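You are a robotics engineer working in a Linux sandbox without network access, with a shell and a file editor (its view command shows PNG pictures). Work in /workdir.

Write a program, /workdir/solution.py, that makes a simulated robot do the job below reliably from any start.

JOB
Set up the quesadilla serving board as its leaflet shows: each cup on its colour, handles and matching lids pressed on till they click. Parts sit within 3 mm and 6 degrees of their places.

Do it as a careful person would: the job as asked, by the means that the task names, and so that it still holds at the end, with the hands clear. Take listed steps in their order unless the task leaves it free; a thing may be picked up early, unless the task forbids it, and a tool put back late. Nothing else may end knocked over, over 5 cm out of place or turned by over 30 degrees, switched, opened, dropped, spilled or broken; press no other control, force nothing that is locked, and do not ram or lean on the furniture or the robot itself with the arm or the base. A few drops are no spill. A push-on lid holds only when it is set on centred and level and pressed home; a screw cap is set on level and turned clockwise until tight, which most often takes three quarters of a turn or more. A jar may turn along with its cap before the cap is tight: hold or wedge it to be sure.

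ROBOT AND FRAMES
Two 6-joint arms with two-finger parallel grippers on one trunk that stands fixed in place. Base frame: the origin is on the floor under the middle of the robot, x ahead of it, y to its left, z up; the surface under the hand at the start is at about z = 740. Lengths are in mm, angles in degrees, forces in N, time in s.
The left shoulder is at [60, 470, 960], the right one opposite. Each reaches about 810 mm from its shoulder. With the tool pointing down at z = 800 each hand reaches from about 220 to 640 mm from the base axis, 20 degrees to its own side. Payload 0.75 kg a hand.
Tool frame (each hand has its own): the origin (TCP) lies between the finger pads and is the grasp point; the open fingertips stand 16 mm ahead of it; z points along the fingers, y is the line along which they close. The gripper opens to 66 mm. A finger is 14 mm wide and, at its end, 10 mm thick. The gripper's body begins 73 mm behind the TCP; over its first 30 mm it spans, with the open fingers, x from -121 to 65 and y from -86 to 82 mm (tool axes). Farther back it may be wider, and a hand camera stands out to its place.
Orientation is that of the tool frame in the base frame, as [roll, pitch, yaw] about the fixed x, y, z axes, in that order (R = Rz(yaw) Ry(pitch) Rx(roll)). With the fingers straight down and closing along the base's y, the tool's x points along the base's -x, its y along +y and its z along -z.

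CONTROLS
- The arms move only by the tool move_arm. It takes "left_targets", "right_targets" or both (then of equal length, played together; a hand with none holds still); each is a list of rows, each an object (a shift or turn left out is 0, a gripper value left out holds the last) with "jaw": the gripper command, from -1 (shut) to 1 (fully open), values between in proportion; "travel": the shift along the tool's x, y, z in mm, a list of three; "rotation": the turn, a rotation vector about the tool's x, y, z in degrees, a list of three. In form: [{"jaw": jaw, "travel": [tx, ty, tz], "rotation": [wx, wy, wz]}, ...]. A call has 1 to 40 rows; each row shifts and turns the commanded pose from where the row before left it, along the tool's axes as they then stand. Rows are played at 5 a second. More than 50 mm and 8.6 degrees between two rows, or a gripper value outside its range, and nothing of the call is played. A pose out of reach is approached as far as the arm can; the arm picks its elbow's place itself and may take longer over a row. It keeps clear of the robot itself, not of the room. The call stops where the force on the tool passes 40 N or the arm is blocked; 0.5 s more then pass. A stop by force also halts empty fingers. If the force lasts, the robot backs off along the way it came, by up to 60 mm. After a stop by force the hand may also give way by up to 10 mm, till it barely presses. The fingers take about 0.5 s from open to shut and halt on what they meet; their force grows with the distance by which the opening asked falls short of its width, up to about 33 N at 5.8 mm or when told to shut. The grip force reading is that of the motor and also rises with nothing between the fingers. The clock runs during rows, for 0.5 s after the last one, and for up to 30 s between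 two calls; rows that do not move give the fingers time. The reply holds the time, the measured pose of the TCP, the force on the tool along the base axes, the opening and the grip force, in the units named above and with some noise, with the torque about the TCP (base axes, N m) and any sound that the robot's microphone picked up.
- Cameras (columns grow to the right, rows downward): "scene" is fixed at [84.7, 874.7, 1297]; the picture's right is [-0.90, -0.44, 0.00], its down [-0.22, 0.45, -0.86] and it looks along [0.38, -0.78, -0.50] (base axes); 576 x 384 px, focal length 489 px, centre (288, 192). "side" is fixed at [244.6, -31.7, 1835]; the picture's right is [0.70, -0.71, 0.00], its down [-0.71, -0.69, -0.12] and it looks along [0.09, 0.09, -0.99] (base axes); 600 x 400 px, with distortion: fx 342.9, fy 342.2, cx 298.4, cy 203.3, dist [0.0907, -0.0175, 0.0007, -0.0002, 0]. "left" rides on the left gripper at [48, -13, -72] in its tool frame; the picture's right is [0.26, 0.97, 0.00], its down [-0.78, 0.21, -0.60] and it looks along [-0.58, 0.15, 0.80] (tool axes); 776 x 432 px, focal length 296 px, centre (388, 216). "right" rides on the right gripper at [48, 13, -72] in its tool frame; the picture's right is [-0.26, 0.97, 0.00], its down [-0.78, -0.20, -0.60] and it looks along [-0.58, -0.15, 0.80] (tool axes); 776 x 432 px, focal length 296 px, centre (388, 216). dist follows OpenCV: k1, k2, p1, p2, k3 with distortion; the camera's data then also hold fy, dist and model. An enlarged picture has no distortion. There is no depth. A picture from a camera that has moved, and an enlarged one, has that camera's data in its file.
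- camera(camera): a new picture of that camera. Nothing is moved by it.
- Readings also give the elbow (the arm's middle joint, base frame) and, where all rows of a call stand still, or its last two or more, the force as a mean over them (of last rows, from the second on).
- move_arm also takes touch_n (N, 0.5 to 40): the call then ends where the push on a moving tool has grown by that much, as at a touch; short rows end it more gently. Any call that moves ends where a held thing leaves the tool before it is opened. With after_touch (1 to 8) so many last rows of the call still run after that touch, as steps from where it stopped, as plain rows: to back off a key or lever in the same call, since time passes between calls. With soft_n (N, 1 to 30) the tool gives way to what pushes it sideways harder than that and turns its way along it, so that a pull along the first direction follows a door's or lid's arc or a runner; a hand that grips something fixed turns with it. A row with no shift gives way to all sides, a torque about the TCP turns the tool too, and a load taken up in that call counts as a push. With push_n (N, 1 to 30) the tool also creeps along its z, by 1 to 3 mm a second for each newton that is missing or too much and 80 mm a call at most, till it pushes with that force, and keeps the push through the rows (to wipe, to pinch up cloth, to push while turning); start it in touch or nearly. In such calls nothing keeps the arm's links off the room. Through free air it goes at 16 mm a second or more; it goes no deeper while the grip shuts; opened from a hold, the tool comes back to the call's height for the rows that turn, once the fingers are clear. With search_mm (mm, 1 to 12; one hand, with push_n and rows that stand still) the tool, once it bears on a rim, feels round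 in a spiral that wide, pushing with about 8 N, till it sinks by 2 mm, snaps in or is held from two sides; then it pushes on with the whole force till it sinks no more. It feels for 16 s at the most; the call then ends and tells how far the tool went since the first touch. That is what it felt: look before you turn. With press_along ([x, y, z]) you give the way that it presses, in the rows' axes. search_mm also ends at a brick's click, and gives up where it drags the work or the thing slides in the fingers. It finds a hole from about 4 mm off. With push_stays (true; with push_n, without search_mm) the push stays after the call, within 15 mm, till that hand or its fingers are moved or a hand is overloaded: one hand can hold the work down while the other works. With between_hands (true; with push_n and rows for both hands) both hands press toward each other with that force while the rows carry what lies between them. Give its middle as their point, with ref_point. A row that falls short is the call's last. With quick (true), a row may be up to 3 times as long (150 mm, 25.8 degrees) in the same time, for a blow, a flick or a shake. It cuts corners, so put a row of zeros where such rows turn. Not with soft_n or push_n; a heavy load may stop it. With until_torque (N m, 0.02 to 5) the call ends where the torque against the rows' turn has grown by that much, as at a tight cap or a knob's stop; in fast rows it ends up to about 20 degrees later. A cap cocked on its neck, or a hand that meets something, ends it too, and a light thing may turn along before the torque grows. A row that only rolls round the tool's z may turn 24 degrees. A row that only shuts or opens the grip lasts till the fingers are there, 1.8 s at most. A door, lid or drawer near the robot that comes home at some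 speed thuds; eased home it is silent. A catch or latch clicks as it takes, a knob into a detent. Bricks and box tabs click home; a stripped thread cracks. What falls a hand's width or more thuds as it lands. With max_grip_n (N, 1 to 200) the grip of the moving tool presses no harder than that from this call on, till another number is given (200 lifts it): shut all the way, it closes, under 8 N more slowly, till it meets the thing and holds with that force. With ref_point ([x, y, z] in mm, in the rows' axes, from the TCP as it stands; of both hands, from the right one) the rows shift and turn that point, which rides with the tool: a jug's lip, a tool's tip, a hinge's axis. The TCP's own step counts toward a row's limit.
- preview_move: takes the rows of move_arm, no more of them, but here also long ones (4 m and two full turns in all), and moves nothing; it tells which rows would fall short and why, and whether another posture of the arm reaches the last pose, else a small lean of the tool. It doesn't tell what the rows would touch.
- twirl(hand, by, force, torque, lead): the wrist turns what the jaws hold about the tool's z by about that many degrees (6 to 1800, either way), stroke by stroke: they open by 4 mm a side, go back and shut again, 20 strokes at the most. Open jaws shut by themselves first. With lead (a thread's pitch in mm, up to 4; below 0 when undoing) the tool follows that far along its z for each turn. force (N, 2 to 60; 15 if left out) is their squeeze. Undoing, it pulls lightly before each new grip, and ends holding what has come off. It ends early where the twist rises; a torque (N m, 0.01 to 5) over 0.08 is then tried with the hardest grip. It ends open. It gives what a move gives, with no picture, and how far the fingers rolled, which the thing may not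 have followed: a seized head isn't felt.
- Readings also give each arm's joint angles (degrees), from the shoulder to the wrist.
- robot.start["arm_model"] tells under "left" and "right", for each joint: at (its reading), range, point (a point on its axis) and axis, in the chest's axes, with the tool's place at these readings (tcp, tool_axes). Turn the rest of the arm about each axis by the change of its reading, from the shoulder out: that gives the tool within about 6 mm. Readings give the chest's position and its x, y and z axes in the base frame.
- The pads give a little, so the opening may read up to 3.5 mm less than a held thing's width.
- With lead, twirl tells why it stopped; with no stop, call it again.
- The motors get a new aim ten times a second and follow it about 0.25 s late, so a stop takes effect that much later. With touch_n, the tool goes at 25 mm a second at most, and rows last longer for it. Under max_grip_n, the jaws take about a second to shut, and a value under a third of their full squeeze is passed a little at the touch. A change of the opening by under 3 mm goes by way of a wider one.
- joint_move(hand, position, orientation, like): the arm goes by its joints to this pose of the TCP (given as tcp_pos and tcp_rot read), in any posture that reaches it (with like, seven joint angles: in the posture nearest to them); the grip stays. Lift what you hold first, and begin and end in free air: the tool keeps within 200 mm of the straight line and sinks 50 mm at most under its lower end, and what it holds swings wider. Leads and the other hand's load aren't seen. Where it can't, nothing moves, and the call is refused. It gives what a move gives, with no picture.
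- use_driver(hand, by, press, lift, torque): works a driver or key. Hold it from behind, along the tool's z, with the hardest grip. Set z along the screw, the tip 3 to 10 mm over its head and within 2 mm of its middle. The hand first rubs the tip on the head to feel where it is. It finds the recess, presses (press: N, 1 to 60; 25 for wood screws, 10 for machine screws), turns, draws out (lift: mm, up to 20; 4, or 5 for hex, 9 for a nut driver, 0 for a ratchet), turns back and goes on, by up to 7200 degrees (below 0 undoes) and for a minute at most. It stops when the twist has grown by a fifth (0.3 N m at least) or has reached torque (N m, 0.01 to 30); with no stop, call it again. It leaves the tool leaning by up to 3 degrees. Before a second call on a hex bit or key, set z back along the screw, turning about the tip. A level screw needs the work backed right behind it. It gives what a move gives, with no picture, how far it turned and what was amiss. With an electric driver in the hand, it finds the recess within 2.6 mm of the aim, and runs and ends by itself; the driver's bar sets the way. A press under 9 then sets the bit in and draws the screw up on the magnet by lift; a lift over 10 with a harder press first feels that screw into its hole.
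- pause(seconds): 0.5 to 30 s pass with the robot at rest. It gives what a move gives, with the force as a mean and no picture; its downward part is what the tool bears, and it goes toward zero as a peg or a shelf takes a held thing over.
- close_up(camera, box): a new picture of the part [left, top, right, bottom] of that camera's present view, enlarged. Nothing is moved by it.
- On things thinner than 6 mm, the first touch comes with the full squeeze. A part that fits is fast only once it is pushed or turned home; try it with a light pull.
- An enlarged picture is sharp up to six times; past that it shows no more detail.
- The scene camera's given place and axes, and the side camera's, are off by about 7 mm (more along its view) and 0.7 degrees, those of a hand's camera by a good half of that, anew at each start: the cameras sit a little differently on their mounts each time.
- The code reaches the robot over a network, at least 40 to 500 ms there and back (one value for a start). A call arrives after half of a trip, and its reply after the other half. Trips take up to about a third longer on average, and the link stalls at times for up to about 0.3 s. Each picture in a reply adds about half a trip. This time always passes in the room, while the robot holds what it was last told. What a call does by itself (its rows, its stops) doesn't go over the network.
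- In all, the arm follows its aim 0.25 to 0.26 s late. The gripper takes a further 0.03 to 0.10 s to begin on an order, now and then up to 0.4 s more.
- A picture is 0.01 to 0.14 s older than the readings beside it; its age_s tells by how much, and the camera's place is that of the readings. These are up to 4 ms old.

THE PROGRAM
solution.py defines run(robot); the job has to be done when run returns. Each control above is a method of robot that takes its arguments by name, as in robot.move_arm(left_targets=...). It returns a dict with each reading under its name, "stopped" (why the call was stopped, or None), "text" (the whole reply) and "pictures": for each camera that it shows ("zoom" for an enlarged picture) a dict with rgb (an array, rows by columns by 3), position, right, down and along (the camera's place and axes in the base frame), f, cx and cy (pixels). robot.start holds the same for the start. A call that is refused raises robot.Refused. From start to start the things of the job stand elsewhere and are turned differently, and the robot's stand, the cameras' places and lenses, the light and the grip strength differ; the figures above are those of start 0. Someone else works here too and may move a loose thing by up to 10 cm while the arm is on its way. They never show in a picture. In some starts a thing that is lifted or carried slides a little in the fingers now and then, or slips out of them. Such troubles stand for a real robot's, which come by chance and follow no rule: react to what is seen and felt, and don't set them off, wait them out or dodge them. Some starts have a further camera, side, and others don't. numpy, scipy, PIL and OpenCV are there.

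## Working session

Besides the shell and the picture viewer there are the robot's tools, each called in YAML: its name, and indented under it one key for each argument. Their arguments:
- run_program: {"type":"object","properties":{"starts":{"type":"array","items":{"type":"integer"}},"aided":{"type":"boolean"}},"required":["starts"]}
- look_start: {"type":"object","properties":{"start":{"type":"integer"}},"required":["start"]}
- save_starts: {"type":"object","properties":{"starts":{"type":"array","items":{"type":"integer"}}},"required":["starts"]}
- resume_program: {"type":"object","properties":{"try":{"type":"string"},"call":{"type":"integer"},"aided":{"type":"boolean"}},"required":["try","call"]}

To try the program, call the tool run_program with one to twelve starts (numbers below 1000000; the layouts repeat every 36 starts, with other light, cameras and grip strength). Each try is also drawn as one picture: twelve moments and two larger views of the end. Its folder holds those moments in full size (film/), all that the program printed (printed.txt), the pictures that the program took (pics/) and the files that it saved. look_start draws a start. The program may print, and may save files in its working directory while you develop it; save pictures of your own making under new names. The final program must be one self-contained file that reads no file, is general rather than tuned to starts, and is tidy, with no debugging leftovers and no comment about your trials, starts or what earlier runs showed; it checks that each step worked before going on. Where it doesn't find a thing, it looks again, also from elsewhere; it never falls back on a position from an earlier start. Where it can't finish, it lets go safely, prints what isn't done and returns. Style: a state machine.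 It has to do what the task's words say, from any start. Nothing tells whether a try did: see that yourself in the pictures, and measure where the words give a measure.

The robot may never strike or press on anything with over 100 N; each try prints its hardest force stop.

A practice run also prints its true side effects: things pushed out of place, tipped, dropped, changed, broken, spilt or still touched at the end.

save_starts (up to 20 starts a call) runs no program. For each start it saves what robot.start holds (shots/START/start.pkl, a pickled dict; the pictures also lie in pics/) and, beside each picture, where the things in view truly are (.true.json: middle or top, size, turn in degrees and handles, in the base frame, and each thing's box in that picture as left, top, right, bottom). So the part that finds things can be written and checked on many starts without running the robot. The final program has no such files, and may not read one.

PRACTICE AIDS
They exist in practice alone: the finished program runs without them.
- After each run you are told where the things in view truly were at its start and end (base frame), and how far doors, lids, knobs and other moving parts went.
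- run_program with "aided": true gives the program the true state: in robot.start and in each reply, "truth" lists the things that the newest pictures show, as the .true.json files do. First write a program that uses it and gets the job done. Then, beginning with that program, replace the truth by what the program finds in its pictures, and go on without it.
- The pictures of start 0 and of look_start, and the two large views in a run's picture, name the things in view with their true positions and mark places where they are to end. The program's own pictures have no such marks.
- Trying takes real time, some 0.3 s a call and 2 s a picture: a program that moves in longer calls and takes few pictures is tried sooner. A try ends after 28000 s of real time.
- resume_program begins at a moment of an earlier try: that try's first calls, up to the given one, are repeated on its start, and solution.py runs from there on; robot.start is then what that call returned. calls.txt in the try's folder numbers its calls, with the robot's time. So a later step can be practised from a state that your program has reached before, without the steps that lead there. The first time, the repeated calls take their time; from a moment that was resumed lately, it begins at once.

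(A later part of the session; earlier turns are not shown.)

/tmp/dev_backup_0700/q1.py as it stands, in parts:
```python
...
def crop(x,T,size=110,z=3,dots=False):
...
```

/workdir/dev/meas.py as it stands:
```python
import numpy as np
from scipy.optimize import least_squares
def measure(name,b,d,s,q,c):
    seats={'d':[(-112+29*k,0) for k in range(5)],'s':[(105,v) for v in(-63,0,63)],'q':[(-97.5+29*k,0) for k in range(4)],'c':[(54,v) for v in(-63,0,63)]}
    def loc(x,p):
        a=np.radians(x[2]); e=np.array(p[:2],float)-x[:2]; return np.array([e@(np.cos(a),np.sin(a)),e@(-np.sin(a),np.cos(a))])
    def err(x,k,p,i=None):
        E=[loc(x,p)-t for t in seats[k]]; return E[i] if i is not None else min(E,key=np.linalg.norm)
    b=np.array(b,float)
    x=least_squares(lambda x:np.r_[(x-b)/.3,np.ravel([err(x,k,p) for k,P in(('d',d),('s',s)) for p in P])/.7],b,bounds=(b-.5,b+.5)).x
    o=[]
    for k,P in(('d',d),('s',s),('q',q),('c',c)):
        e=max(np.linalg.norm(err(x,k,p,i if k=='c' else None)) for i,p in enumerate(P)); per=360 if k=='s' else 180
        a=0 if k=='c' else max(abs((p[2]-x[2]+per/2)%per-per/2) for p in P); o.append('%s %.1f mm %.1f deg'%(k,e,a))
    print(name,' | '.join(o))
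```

run_program:
  starts: [123,124,125,126,128,132,205,230]

```text
start 123: the program ran to its end; ended at 1633 s after 835 calls; force stops 0; side effects: none; picture: runs/045_start123/film.png
truly, at the start (base frame, mm): serving board middle [404.0, 29.0, 757.0], turned -89.0 degrees; divider middle [392.0, 348.0, 769.0], turned -94.0 degrees; divider middle [390.0, 318.0, 769.0], turned -94.0 degrees; divider middle [388.0, 288.0, 769.0], turned -94.0 degrees; divider middle [386.0, 258.0, 769.0], turned -94.0 degrees; divider middle [384.0, 228.0, 769.0], turned -94.0 degrees; dip spoon middle [312.0, 343.0, 786.0], turned -94.0 degrees; dip spoon middle [308.0, 294.0, 786.0], turned -94.0 degrees; dip spoon middle [305.0, 244.0, 786.0], turned -94.0 degrees; toasted quesadilla middle [643.0, 83.0, 766.0], turned 179.0 degrees; toasted quesadilla middle [529.0, 323.0, 770.0], turned -85.0 degrees; toasted quesadilla middle [664.0, 256.0, 766.0], turned 172.0 degrees; toasted quesadilla middle [611.0, 174.0, 766.0], turned 85.0 degrees; salsa cup middle [607.0, -124.0, 757.0], turned 6.0 degrees; sour cream cup middle [475.0, -190.0, 757.0], turned -129.0 degrees; guacamole cup middle [380.0, -347.0, 757.0], turned -103.0 degrees
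truly, at the end (base frame, mm): serving board middle [403.0, 27.0, 757.0], turned -89.0 degrees; divider middle [403.0, 51.0, 775.0], turned -89.0 degrees; divider middle [403.0, 80.0, 775.0], turned -89.0 degrees; divider middle [403.0, 110.0, 775.0], turned -89.0 degrees; divider middle [402.0, 138.0, 775.0], turned -89.0 degrees; divider middle [403.0, 22.0, 775.0], turned -89.0 degrees; dip spoon middle [468.0, -78.0, 790.0], turned -89.0 degrees; dip spoon middle [405.0, -78.0, 790.0], turned -89.0 degrees; dip spoon middle [341.0, -79.0, 790.0], turned -90.0 degrees; toasted quesadilla middle [402.0, 123.0, 790.0], turned -89.0 degrees; toasted quesadilla middle [402.0, 37.0, 790.0], turned -89.0 degrees; toasted quesadilla middle [402.0, 94.0, 790.0], turned -90.0 degrees; toasted quesadilla middle [402.0, 66.0, 790.0], turned 90.0 degrees; salsa cup middle [340.0, -27.0, 772.0], turned -23.0 degrees; sour cream cup middle [404.0, -27.0, 772.0], turned -116.0 degrees; guacamole cup middle [467.0, -26.0, 772.0], turned -157.0 degrees
INSERT: the divider does not go down into its place
APPROACH: the green cup is not where it was
INSERT: the spoon does not go down into its place

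start 124: the program ran to its end; ended at 1341 s after 805 calls; force stops 0; side effects: none; picture: runs/045_start124/film.png
truly, at the start (base frame, mm): serving board middle [387.0, 12.0, 757.0], turned -88.0 degrees; divider middle [382.0, 328.0, 769.0], turned -98.0 degrees; divider middle [378.0, 298.0, 769.0], turned -98.0 degrees; divider middle [374.0, 269.0, 769.0], turned -98.0 degrees; divider middle [370.0, 239.0, 769.0], turned -98.0 degrees; divider middle [366.0, 209.0, 769.0], turned -98.0 degrees; dip spoon middle [301.0, 329.0, 786.0], turned -98.0 degrees; dip spoon middle [295.0, 279.0, 786.0], turned -98.0 degrees; dip spoon middle [288.0, 230.0, 786.0], turned -98.0 degrees; toasted quesadilla middle [550.0, 336.0, 770.0], turned -90.0 degrees; toasted quesadilla middle [459.0, 337.0, 766.0], turned 176.0 degrees; toasted quesadilla middle [672.0, 329.0, 766.0], turned 68.0 degrees; toasted quesadilla middle [550.0, 234.0, 770.0], turned -90.0 degrees; salsa cup middle [404.0, -234.0, 757.0], turned 86.0 degrees; sour cream cup middle [506.0, -373.0, 757.0], turned -100.0 degrees; guacamole cup middle [315.0, -214.0, 757.0], turned 16.0 degrees
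truly, at the end (base frame, mm): serving board middle [386.0, 13.0, 757.0], turned -88.0 degrees; divider middle [385.0, 38.0, 775.0], turned -88.0 degrees; divider middle [384.0, 66.0, 775.0], turned -88.0 degrees; divider middle [384.0, 95.0, 775.0], turned -88.0 degrees; divider middle [381.0, 125.0, 775.0], turned -89.0 degrees; divider middle [386.0, 8.0, 775.0], turned -88.0 degrees; dip spoon middle [453.0, -91.0, 790.0], turned -88.0 degrees; dip spoon middle [390.0, -93.0, 790.0], turned -88.0 degrees; dip spoon middle [327.0, -94.0, 790.0], turned -87.0 degrees; toasted quesadilla middle [385.0, 22.0, 790.0], turned -88.0 degrees; toasted quesadilla middle [384.0, 52.0, 790.0], turned -88.0 degrees; toasted quesadilla middle [382.0, 110.0, 790.0], turned 91.0 degrees; toasted quesadilla middle [382.0, 82.0, 790.0], turned -88.0 degrees; salsa cup middle [325.0, -42.0, 772.0], turned 117.0 degrees; sour cream cup middle [388.0, -40.0, 772.0], turned -97.0 degrees; guacamole cup middle [451.0, -38.0, 772.0], turned -57.0 degrees

start 125: the program ran to its end; ended at 1228 s after 738 calls; force stops 0; side effects: none; picture: runs/045_start125/film.png
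truly, at the start (base frame, mm): serving board middle [376.0, 32.0, 757.0], turned -88.0 degrees; divider middle [391.0, 361.0, 769.0], turned -84.0 degrees; divider middle [394.0, 331.0, 769.0], turned -84.0 degrees; divider middle [397.0, 301.0, 769.0], turned -84.0 degrees; divider middle [400.0, 271.0, 769.0], turned -84.0 degrees; divider middle [403.0, 241.0, 769.0], turned -84.0 degrees; dip spoon middle [312.0, 343.0, 786.0], turned -84.0 degrees; dip spoon middle [317.0, 293.0, 786.0], turned -84.0 degrees; dip spoon middle [323.0, 243.0, 786.0], turned -84.0 degrees; toasted quesadilla middle [525.0, 342.0, 770.0], turned -94.0 degrees; toasted quesadilla middle [658.0, 328.0, 766.0], turned -151.0 degrees; toasted quesadilla middle [521.0, 274.0, 770.0], turned -94.0 degrees; toasted quesadilla middle [582.0, 71.0, 766.0], turned -174.0 degrees; salsa cup middle [594.0, -353.0, 757.0], turned -109.0 degrees; sour cream cup middle [435.0, -218.0, 757.0], turned 6.0 degrees; guacamole cup middle [509.0, -301.0, 757.0], turned -124.0 degrees
truly, at the end (base frame, mm): serving board middle [376.0, 32.0, 757.0], turned -88.0 degrees; divider middle [372.0, 144.0, 775.0], turned -88.0 degrees; divider middle [376.0, 27.0, 775.0], turned -88.0 degrees; divider middle [375.0, 57.0, 775.0], turned -88.0 degrees; divider middle [374.0, 85.0, 775.0], turned -88.0 degrees; divider middle [373.0, 115.0, 775.0], turned -88.0 degrees; dip spoon middle [442.0, -72.0, 790.0], turned -88.0 degrees; dip spoon middle [317.0, -75.0, 790.0], turned -87.0 degrees; dip spoon middle [380.0, -74.0, 790.0], turned -88.0 degrees; toasted quesadilla middle [376.0, 42.0, 790.0], turned -88.0 degrees; toasted quesadilla middle [371.0, 99.0, 790.0], turned -89.0 degrees; toasted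 quesadilla middle [374.0, 70.0, 790.0], turned -88.0 degrees; toasted quesadilla middle [371.0, 130.0, 790.0], turned -89.0 degrees; salsa cup middle [315.0, -24.0, 772.0], turned -32.0 degrees; sour cream cup middle [378.0, -22.0, 772.0], turned -23.0 degrees; guacamole cup middle [441.0, -20.0, 772.0], turned -135.0 degrees
APPROACH: the green cup is not where it was

start 126: the program ran to its end; ended at 1553 s after 783 calls; force stops 0; side effects: none; picture: runs/045_start126/film.png
truly, at the start (base frame, mm): serving board middle [389.0, -28.0, 757.0], turned -89.0 degrees; divider middle [398.0, 292.0, 769.0], turned -91.0 degrees; divider middle [397.0, 262.0, 769.0], turned -91.0 degrees; divider middle [397.0, 232.0, 769.0], turned -91.0 degrees; divider middle [396.0, 202.0, 769.0], turned -91.0 degrees; divider middle [395.0, 172.0, 769.0], turned -91.0 degrees; dip spoon middle [317.0, 283.0, 786.0], turned -91.0 degrees; dip spoon middle [317.0, 233.0, 786.0], turned -91.0 degrees; dip spoon middle [316.0, 183.0, 786.0], turned -91.0 degrees; toasted quesadilla middle [646.0, 178.0, 766.0], turned 175.0 degrees; toasted quesadilla middle [558.0, 90.0, 766.0], turned 13.0 degrees; toasted quesadilla middle [563.0, 228.0, 770.0], turned -87.0 degrees; toasted quesadilla middle [618.0, -92.0, 766.0], turned 17.0 degrees; salsa cup middle [367.0, -331.0, 757.0], turned -175.0 degrees; sour cream cup middle [608.0, -429.0, 757.0], turned -23.0 degrees; guacamole cup middle [395.0, -250.0, 757.0], turned 68.0 degrees
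truly, at the end (base frame, mm): serving board middle [390.0, -28.0, 757.0], turned -89.0 degrees; divider middle [390.0, -32.0, 775.0], turned 91.0 degrees; divider middle [389.0, 55.0, 775.0], turned -89.0 degrees; divider middle [388.0, 84.0, 775.0], turned -89.0 degrees; divider middle [389.0, 26.0, 775.0], turned -90.0 degrees; divider middle [390.0, -3.0, 775.0], turned -89.0 degrees; dip spoon middle [391.0, -132.0, 790.0], turned -89.0 degrees; dip spoon middle [328.0, -134.0, 790.0], turned -88.0 degrees; dip spoon middle [454.0, -131.0, 790.0], turned -93.0 degrees; toasted quesadilla middle [387.0, 70.0, 790.0], turned -90.0 degrees; toasted quesadilla middle [388.0, 12.0, 790.0], turned 91.0 degrees; toasted quesadilla middle [389.0, -17.0, 790.0], turned -89.0 degrees; toasted quesadilla middle [389.0, 40.0, 790.0], turned 91.0 degrees; salsa cup middle [329.0, -82.0, 772.0], turned -142.0 degrees; sour cream cup middle [391.0, -81.0, 772.0], turned 23.0 degrees; guacamole cup middle [453.0, -80.0, 772.0], turned 23.0 degrees
ALIGN: the spoon seems to have moved in the fingers

start 128: the program ran to its end; ended at 1647 s after 811 calls; force stops 0; side effects: none; picture: runs/045_start128/film.png
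truly, at the start (base frame, mm): serving board middle [400.0, -73.0, 757.0], turned -94.0 degrees; divider middle [397.0, 245.0, 769.0], turned -90.0 degrees; divider middle [397.0, 215.0, 769.0], turned -90.0 degrees; divider middle [397.0, 185.0, 769.0], turned -90.0 degrees; divider middle [397.0, 155.0, 769.0], turned -90.0 degrees; divider middle [397.0, 125.0, 769.0], turned -90.0 degrees; dip spoon middle [317.0, 235.0, 786.0], turned -90.0 degrees; dip spoon middle [317.0, 185.0, 786.0], turned -90.0 degrees; dip spoon middle [317.0, 135.0, 786.0], turned -90.0 degrees; toasted quesadilla middle [573.0, 239.0, 770.0], turned -94.0 degrees; toasted quesadilla middle [353.0, 284.0, 766.0], turned -82.0 degrees; toasted quesadilla middle [567.0, 171.0, 770.0], turned -94.0 degrees; toasted quesadilla middle [585.0, 33.0, 766.0], turned -42.0 degrees; salsa cup middle [465.0, -314.0, 757.0], turned -110.0 degrees; sour cream cup middle [327.0, -441.0, 757.0], turned 162.0 degrees; guacamole cup middle [367.0, -286.0, 757.0], turned -91.0 degrees
truly, at the end (base frame, mm): serving board middle [400.0, -73.0, 757.0], turned -94.0 degrees; divider middle [400.0, -77.0, 775.0], turned 86.0 degrees; divider middle [402.0, -48.0, 775.0], turned 86.0 degrees; divider middle [403.0, -19.0, 775.0], turned 86.0 degrees; divider middle [406.0, 10.0, 775.0], turned -94.0 degrees; divider middle [408.0, 39.0, 775.0], turned -94.0 degrees; dip spoon middle [330.0, -174.0, 790.0], turned -93.0 degrees; dip spoon middle [393.0, -178.0, 790.0], turned -96.0 degrees; dip spoon middle [456.0, -181.0, 790.0], turned -94.0 degrees; toasted quesadilla middle [402.0, -33.0, 790.0], turned -94.0 degrees; toasted quesadilla middle [405.0, -3.0, 790.0], turned 86.0 degrees; toasted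 quesadilla middle [402.0, -62.0, 790.0], turned 86.0 degrees; toasted quesadilla middle [407.0, 26.0, 790.0], turned 86.0 degrees; salsa cup middle [334.0, -122.0, 772.0], turned -70.0 degrees; sour cream cup middle [397.0, -126.0, 772.0], turned 107.0 degrees; guacamole cup middle [460.0, -130.0, 772.0], turned -64.0 degrees
APPROACH: the white cup is not where it was

start 132: the program ran to its end; ended at 1521 s after 838 calls; force stops 0; side effects: none; picture: runs/045_start132/film.png
truly, at the start (base frame, mm): serving board middle [388.0, 59.0, 757.0], turned -87.0 degrees; divider middle [373.0, 410.0, 769.0], turned -90.0 degrees; divider middle [373.0, 380.0, 769.0], turned -90.0 degrees; divider middle [374.0, 350.0, 769.0], turned -90.0 degrees; divider middle [374.0, 320.0, 769.0], turned -90.0 degrees; divider middle [374.0, 290.0, 769.0], turned -90.0 degrees; dip spoon middle [293.0, 399.0, 786.0], turned -90.0 degrees; dip spoon middle [294.0, 349.0, 786.0], turned -90.0 degrees; dip spoon middle [294.0, 299.0, 786.0], turned -90.0 degrees; toasted quesadilla middle [541.0, 397.0, 770.0], turned -80.0 degrees; toasted quesadilla middle [547.0, 363.0, 770.0], turned -80.0 degrees; toasted quesadilla middle [724.0, 329.0, 766.0], turned -8.0 degrees; toasted quesadilla middle [554.0, 171.0, 766.0], turned -139.0 degrees; salsa cup middle [564.0, -248.0, 757.0], turned 107.0 degrees; sour cream cup middle [379.0, -176.0, 757.0], turned 54.0 degrees; guacamole cup middle [549.0, 25.0, 757.0], turned -173.0 degrees
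truly, at the end (base frame, mm): serving board middle [388.0, 58.0, 757.0], turned -88.0 degrees; divider middle [385.0, 141.0, 775.0], turned -88.0 degrees; divider middle [384.0, 170.0, 775.0], turned -88.0 degrees; divider middle [386.0, 113.0, 775.0], turned -88.0 degrees; divider middle [387.0, 83.0, 775.0], turned -88.0 degrees; divider middle [388.0, 54.0, 775.0], turned -88.0 degrees; dip spoon middle [456.0, -44.0, 790.0], turned -86.0 degrees; dip spoon middle [329.0, -49.0, 790.0], turned -88.0 degrees; dip spoon middle [393.0, -47.0, 790.0], turned -86.0 degrees; toasted quesadilla middle [387.0, 68.0, 790.0], turned -88.0 degrees; toasted quesadilla middle [386.0, 97.0, 790.0], turned -88.0 degrees; toasted quesadilla middle [383.0, 156.0, 790.0], turned 92.0 degrees; toasted quesadilla middle [384.0, 127.0, 790.0], turned -88.0 degrees; salsa cup middle [327.0, 3.0, 772.0], turned 139.0 degrees; sour cream cup middle [391.0, 5.0, 772.0], turned 117.0 degrees; guacamole cup middle [453.0, 7.0, 772.0], turned -158.0 degrees
GRASP: the fingers missed the quesadilla

start 205: the program ran to its end; ended at 1422 s after 805 calls; force stops 0; side effects: none; picture: runs/045_start205/film.png
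truly, at the start (base frame, mm): serving board middle [453.0, 72.0, 757.0], turned -87.0 degrees; divider middle [447.0, 395.0, 769.0], turned -90.0 degrees; divider middle [447.0, 365.0, 769.0], turned -90.0 degrees; divider middle [447.0, 335.0, 769.0], turned -90.0 degrees; divider middle [447.0, 305.0, 769.0], turned -90.0 degrees; divider middle [447.0, 275.0, 769.0], turned -90.0 degrees; dip spoon middle [367.0, 385.0, 786.0], turned -90.0 degrees; dip spoon middle [367.0, 335.0, 786.0], turned -90.0 degrees; dip spoon middle [367.0, 285.0, 786.0], turned -90.0 degrees; toasted quesadilla middle [699.0, 351.0, 766.0], turned 8.0 degrees; toasted quesadilla middle [503.0, 439.0, 766.0], turned -92.0 degrees; toasted quesadilla middle [605.0, 312.0, 770.0], turned -93.0 degrees; toasted quesadilla middle [612.0, 184.0, 766.0], turned 0.0 degrees; salsa cup middle [709.0, -140.0, 757.0], turned 171.0 degrees; sour cream cup middle [625.0, -40.0, 757.0], turned 75.0 degrees; guacamole cup middle [604.0, -296.0, 757.0], turned 12.0 degrees
truly, at the end (base frame, mm): serving board middle [453.0, 73.0, 757.0], turned -87.0 degrees; divider middle [452.0, 98.0, 775.0], turned -87.0 degrees; divider middle [451.0, 126.0, 775.0], turned -87.0 degrees; divider middle [449.0, 156.0, 775.0], turned -87.0 degrees; divider middle [447.0, 185.0, 775.0], turned -87.0 degrees; divider middle [454.0, 69.0, 775.0], turned -87.0 degrees; dip spoon middle [397.0, -35.0, 790.0], turned -86.0 degrees; dip spoon middle [459.0, -32.0, 790.0], turned -85.0 degrees; dip spoon middle [522.0, -28.0, 790.0], turned -88.0 degrees; toasted quesadilla middle [447.0, 170.0, 790.0], turned -87.0 degrees; toasted quesadilla middle [451.0, 83.0, 790.0], turned -87.0 degrees; toasted quesadilla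 middle [450.0, 112.0, 790.0], turned -87.0 degrees; toasted quesadilla middle [448.0, 142.0, 790.0], turned 93.0 degrees; salsa cup middle [393.0, 16.0, 772.0], turned 131.0 degrees; sour cream cup middle [457.0, 20.0, 772.0], turned 48.0 degrees; guacamole cup middle [519.0, 24.0, 772.0], turned 78.0 degrees
INSERT: the divider does not go down into its place
APPROACH: the green lid is not where it was

start 230: the program ran to its end; ended at 1533 s after 870 calls; force stops 0; side effects: none; picture: runs/045_start230/film.png
truly, at the start (base frame, mm): serving board middle [396.0, 14.0, 757.0], turned 94.0 degrees; divider middle [373.0, 336.0, 769.0], turned -86.0 degrees; divider middle [375.0, 307.0, 769.0], turned -86.0 degrees; divider middle [377.0, 277.0, 769.0], turned -86.0 degrees; divider middle [379.0, 247.0, 769.0], turned -86.0 degrees; divider middle [382.0, 217.0, 769.0], turned -86.0 degrees; dip spoon middle [294.0, 321.0, 786.0], turned -86.0 degrees; dip spoon middle [297.0, 271.0, 786.0], turned -86.0 degrees; dip spoon middle [301.0, 221.0, 786.0], turned -86.0 degrees; toasted quesadilla middle [581.0, 306.0, 770.0], turned -86.0 degrees; toasted quesadilla middle [584.0, 272.0, 770.0], turned -86.0 degrees; toasted quesadilla middle [518.0, 372.0, 766.0], turned -78.0 degrees; toasted quesadilla middle [589.0, 205.0, 770.0], turned -86.0 degrees; salsa cup middle [406.0, -203.0, 757.0], turned 82.0 degrees; sour cream cup middle [526.0, -267.0, 757.0], turned 162.0 degrees; guacamole cup middle [316.0, -218.0, 757.0], turned 101.0 degrees
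truly, at the end (base frame, mm): serving board middle [395.0, 11.0, 757.0], turned 93.0 degrees; divider middle [401.0, -101.0, 775.0], turned 93.0 degrees; divider middle [400.0, -72.0, 775.0], turned 94.0 degrees; divider middle [398.0, -44.0, 775.0], turned 93.0 degrees; divider middle [396.0, -15.0, 775.0], turned 93.0 degrees; divider middle [395.0, 14.0, 775.0], turned -87.0 degrees; dip spoon middle [389.0, 115.0, 790.0], turned 93.0 degrees; dip spoon middle [326.0, 112.0, 790.0], turned 93.0 degrees; dip spoon middle [452.0, 119.0, 790.0], turned 94.0 degrees; toasted quesadilla middle [401.0, -86.0, 790.0], turned 93.0 degrees; toasted quesadilla middle [396.0, -29.0, 790.0], turned -87.0 degrees; toasted quesadilla middle [395.0, 1.0, 790.0], turned -86.0 degrees; toasted quesadilla middle [399.0, -57.0, 790.0], turned 94.0 degrees; salsa cup middle [455.0, 69.0, 772.0], turned 10.0 degrees; sour cream cup middle [392.0, 66.0, 772.0], turned 151.0 degrees; guacamole cup middle [329.0, 61.0, 772.0], turned -126.0 degrees
APPROACH: the green cup is not where it was
ALIGN: the white cup seems to have moved in the fingers
ALIGN: the quesadilla seems to have moved in the fingers
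```

```bash
cd /workdir; cmp solution.py /tmp/solution_final_0750.py && cmp solution.py runs/045_start230/solution.py && echo "solution.py is the tested file"; cd dev; python - <<'EOF'
from meas import measure as m
m(123,(403,27,-89),[(403,51,-89),(403,80,-89),(403,110,-89),(402,138,-89),(403,22,-89)],[(468,-78,-89),(405,-78,-89),(341,-79,-90)],[(402,123,-89),(402,37,-89),(402,94,-90),(402,66,90)],[(340,-27),(404,-27),(467,-26)])
m(124,(386,13,-88),[(385,38,-88),(384,66,-88),(384,95,-88),(381,125,-89),(386,8,-88)],[(453,-91,-88),(390,-93,-88),(327,-94,-87)],[(385,22,-88),(384,52,-88),(382,110,91),(382,82,-88)],[(325,-42),(388,-40),(451,-38)])
m(125,(376,32,-88),[(372,144,-88),(376,27,-88),(375,57,-88),(374,85,-88),(373,115,-88)],[(442,-72,-88),(317,-75,-87),(380,-74,-88)],[(376,42,-88),(371,99,-89),(374,70,-88),(371,130,-89)],[(315,-24),(378,-22),(441,-20)])
m(126,(390,-28,-89),[(390,-32,91),(389,55,-89),(388,84,-89),(389,26,-90),(390,-3,-89)],[(391,-132,-89),(328,-134,-88),(454,-131,-93)],[(387,70,-90),(388,12,91),(389,-17,-89),(389,40,91)],[(329,-82),(391,-81),(453,-80)])
m(128,(400,-73,-94),[(400,-77,86),(402,-48,86),(403,-19,86),(406,10,-94),(408,39,-94)],[(330,-174,-93),(393,-178,-96),(456,-181,-94)],[(402,-33,-94),(405,-3,86),(402,-62,86),(407,26,86)],[(334,-122),(397,-126),(460,-130)])
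m(132,(388,58,-88),[(385,141,-88),(384,170,-88),(386,113,-88),(387,83,-88),(388,54,-88)],[(456,-44,-86),(329,-49,-88),(393,-47,-86)],[(387,68,-88),(386,97,-88),(383,156,92),(384,127,-88)],[(327,3),(391,5),(453,7)])
m(205,(453,73,-87),[(452,98,-87),(451,126,-87),(449,156,-87),(447,185,-87),(454,69,-87)],[(397,-35,-86),(459,-32,-85),(522,-28,-88)],[(447,170,-87),(451,83,-87),(450,112,-87),(448,142,93)],[(393,16),(457,20),(519,24)])
m(230,(395,11,93),[(401,-101,93),(400,-72,94),(398,-44,93),(396,-15,93),(395,14,-87)],[(389,115,93),(326,112,93),(452,119,94)],[(401,-86,93),(396,-29,-87),(395,1,-86),(399,-57,94)],[(455,69),(392,66),(329,61)])
EOF
cat > ends3.py <<'EOF'
import glob
from PIL import Image, ImageDraw
ds=[f'/workdir/runs/044_start{s}' for s in (103,106,107,121)]+sorted(glob.glob('/workdir/runs/045_*')); W,H=324,216
out=Image.new('RGB',(W*6,H*6))
for i,d in enumerate(ds):
    fs=[f for f in glob.glob(d+'/pics/*.png') if '/000_' not in f]; fs.sort(key=lambda f:int(f.split('/')[-1].split('_')[0]))
    ims=[Image.open(sorted(glob.glob(d+'/film/*.png'))[-1]).convert('RGB').crop((170,110,560,370))]+[Image.open(fs[k]).convert('RGB').crop((64,0,712,432)) for k in (-3,-1)]
    for j,im in enumerate(ims):
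        im=im.resize((W,H),Image.LANCZOS); ImageDraw.Draw(im).text((4,4),d.split('/')[-1],fill=(255,255,0)); out.paste(im,(W*(3*(i%2)+j),H*(i//2)))
out.save('/tmp/ends.png')
EOF
python ends3.py; grep -c "Not done" /workdir/runs/04[45]_*/printed.txt | grep -v ':0'; grep -n -i -E "#.*(trial|start [0-9]|earlier run|debug)|open\(|pickle|truth" /workdir/solution.py
```

```text
solution.py is the tested file
123 d 0.8 mm 0.3 deg | s 0.6 mm 0.7 deg | q 1.2 mm 0.7 deg | c 1.5 mm 0.0 deg
124 d 1.1 mm 1.0 deg | s 1.0 mm 1.0 deg | q 1.8 mm 1.0 deg | c 1.6 mm 0.0 deg
125 d 0.7 mm 0.0 deg | s 1.0 mm 1.0 deg | q 2.9 mm 1.0 deg | c 0.4 mm 0.0 deg
126 d 0.5 mm 0.8 deg | s 1.0 mm 3.8 deg | q 1.5 mm 0.8 deg | c 1.5 mm 0.0 deg
128 d 0.7 mm 0.1 deg | s 0.9 mm 2.1 deg | q 1.7 mm 0.1 deg | c 1.3 mm 0.0 deg
132 d 0.9 mm 0.3 deg | s 0.8 mm 1.7 deg | q 1.5 mm 0.3 deg | c 1.3 mm 0.0 deg
205 d 1.1 mm 0.2 deg | s 0.9 mm 1.8 deg | q 1.8 mm 0.2 deg | c 1.5 mm 0.0 deg
230 d 0.8 mm 0.8 deg | s 0.5 mm 0.8 deg | q 1.2 mm 0.8 deg | c 1.5 mm 0.0 deg
1831:        empty = [seat for seat in self.seats if not seat.part and self.is_open(seat)]
1883:    def is_open(self, seat):
```

View /tmp/ends.png

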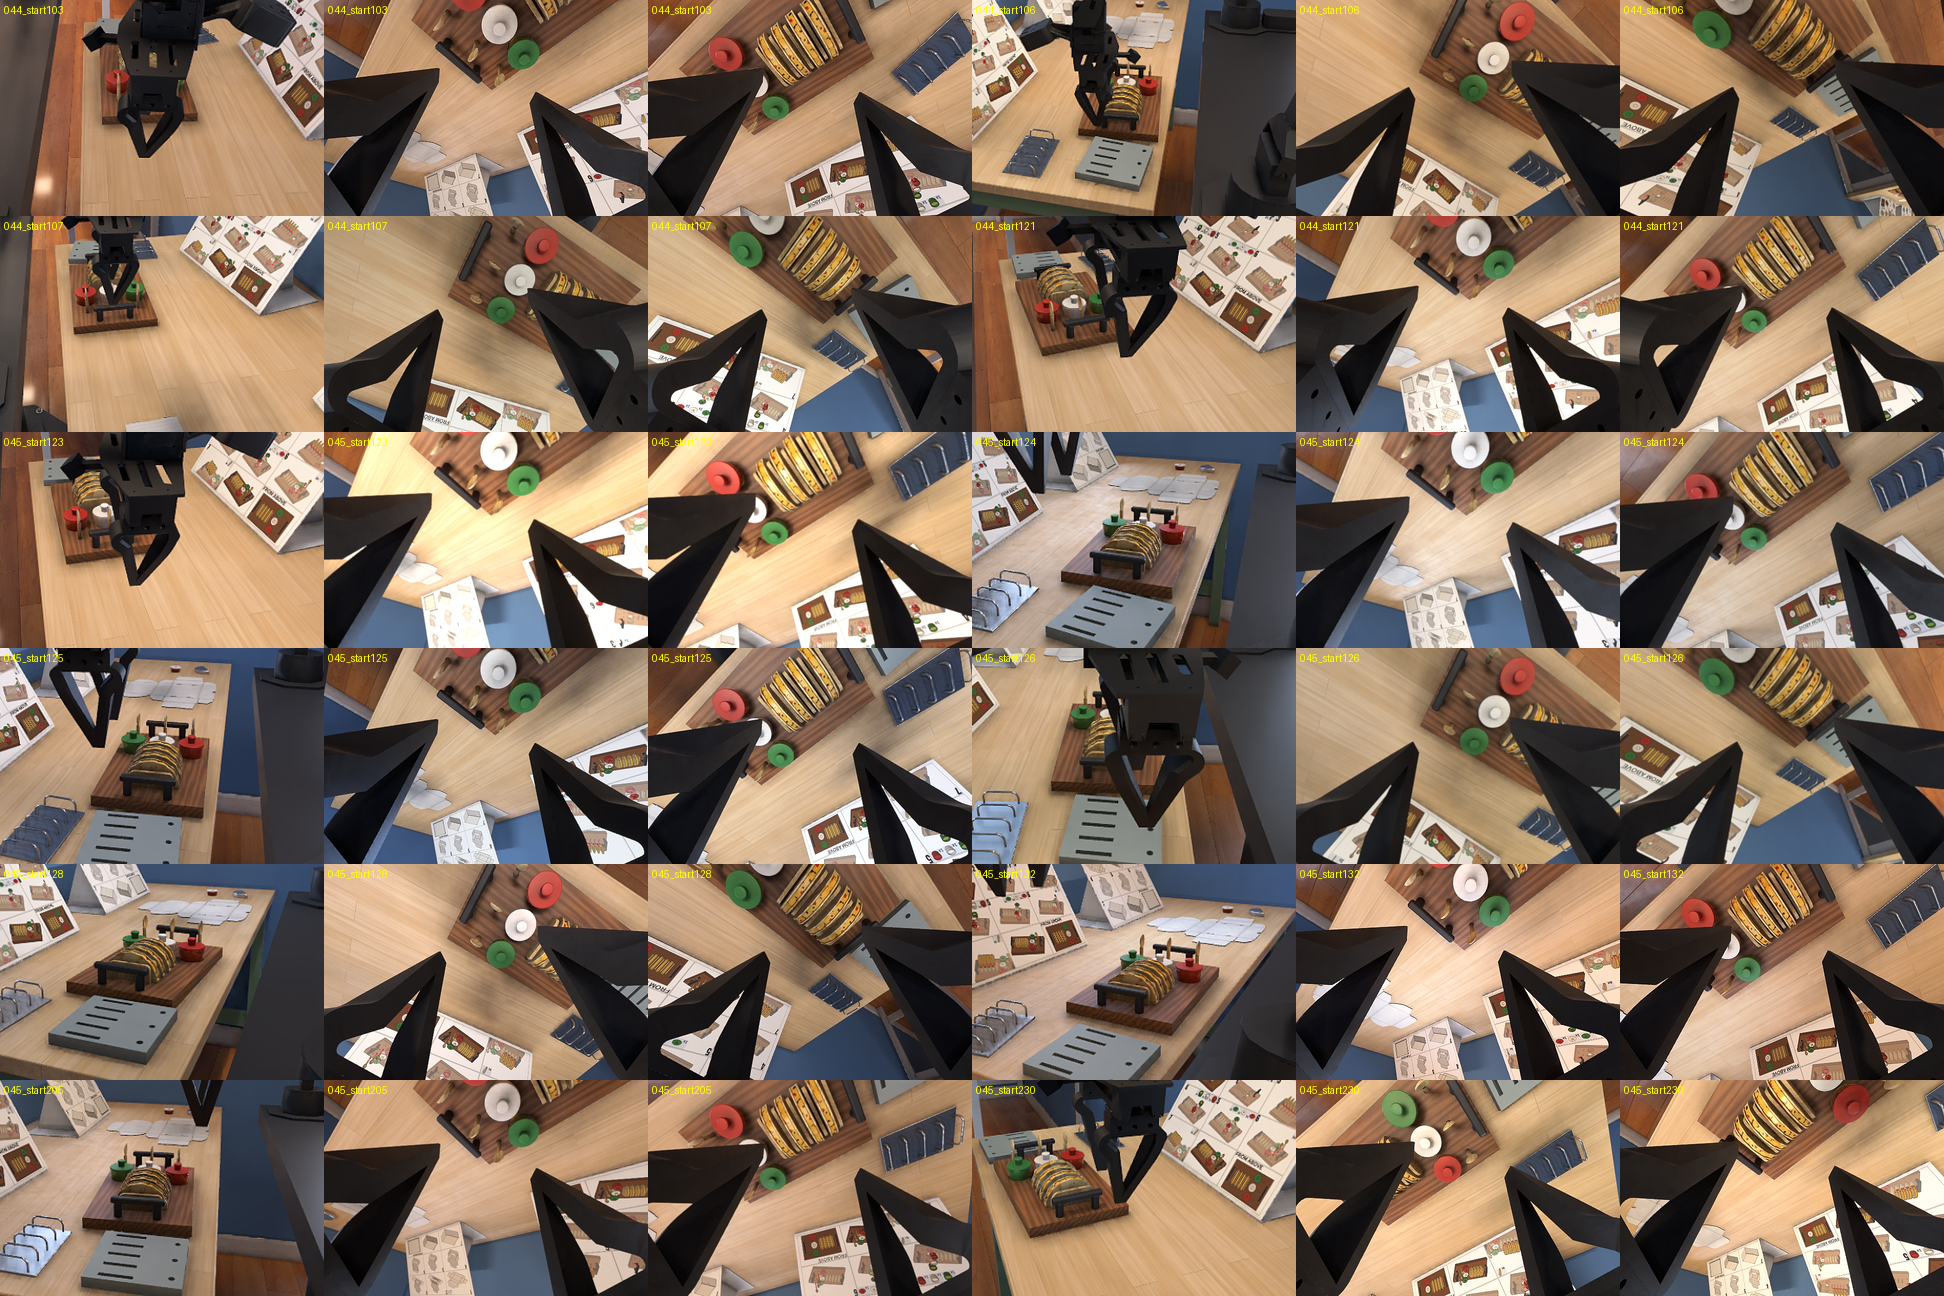

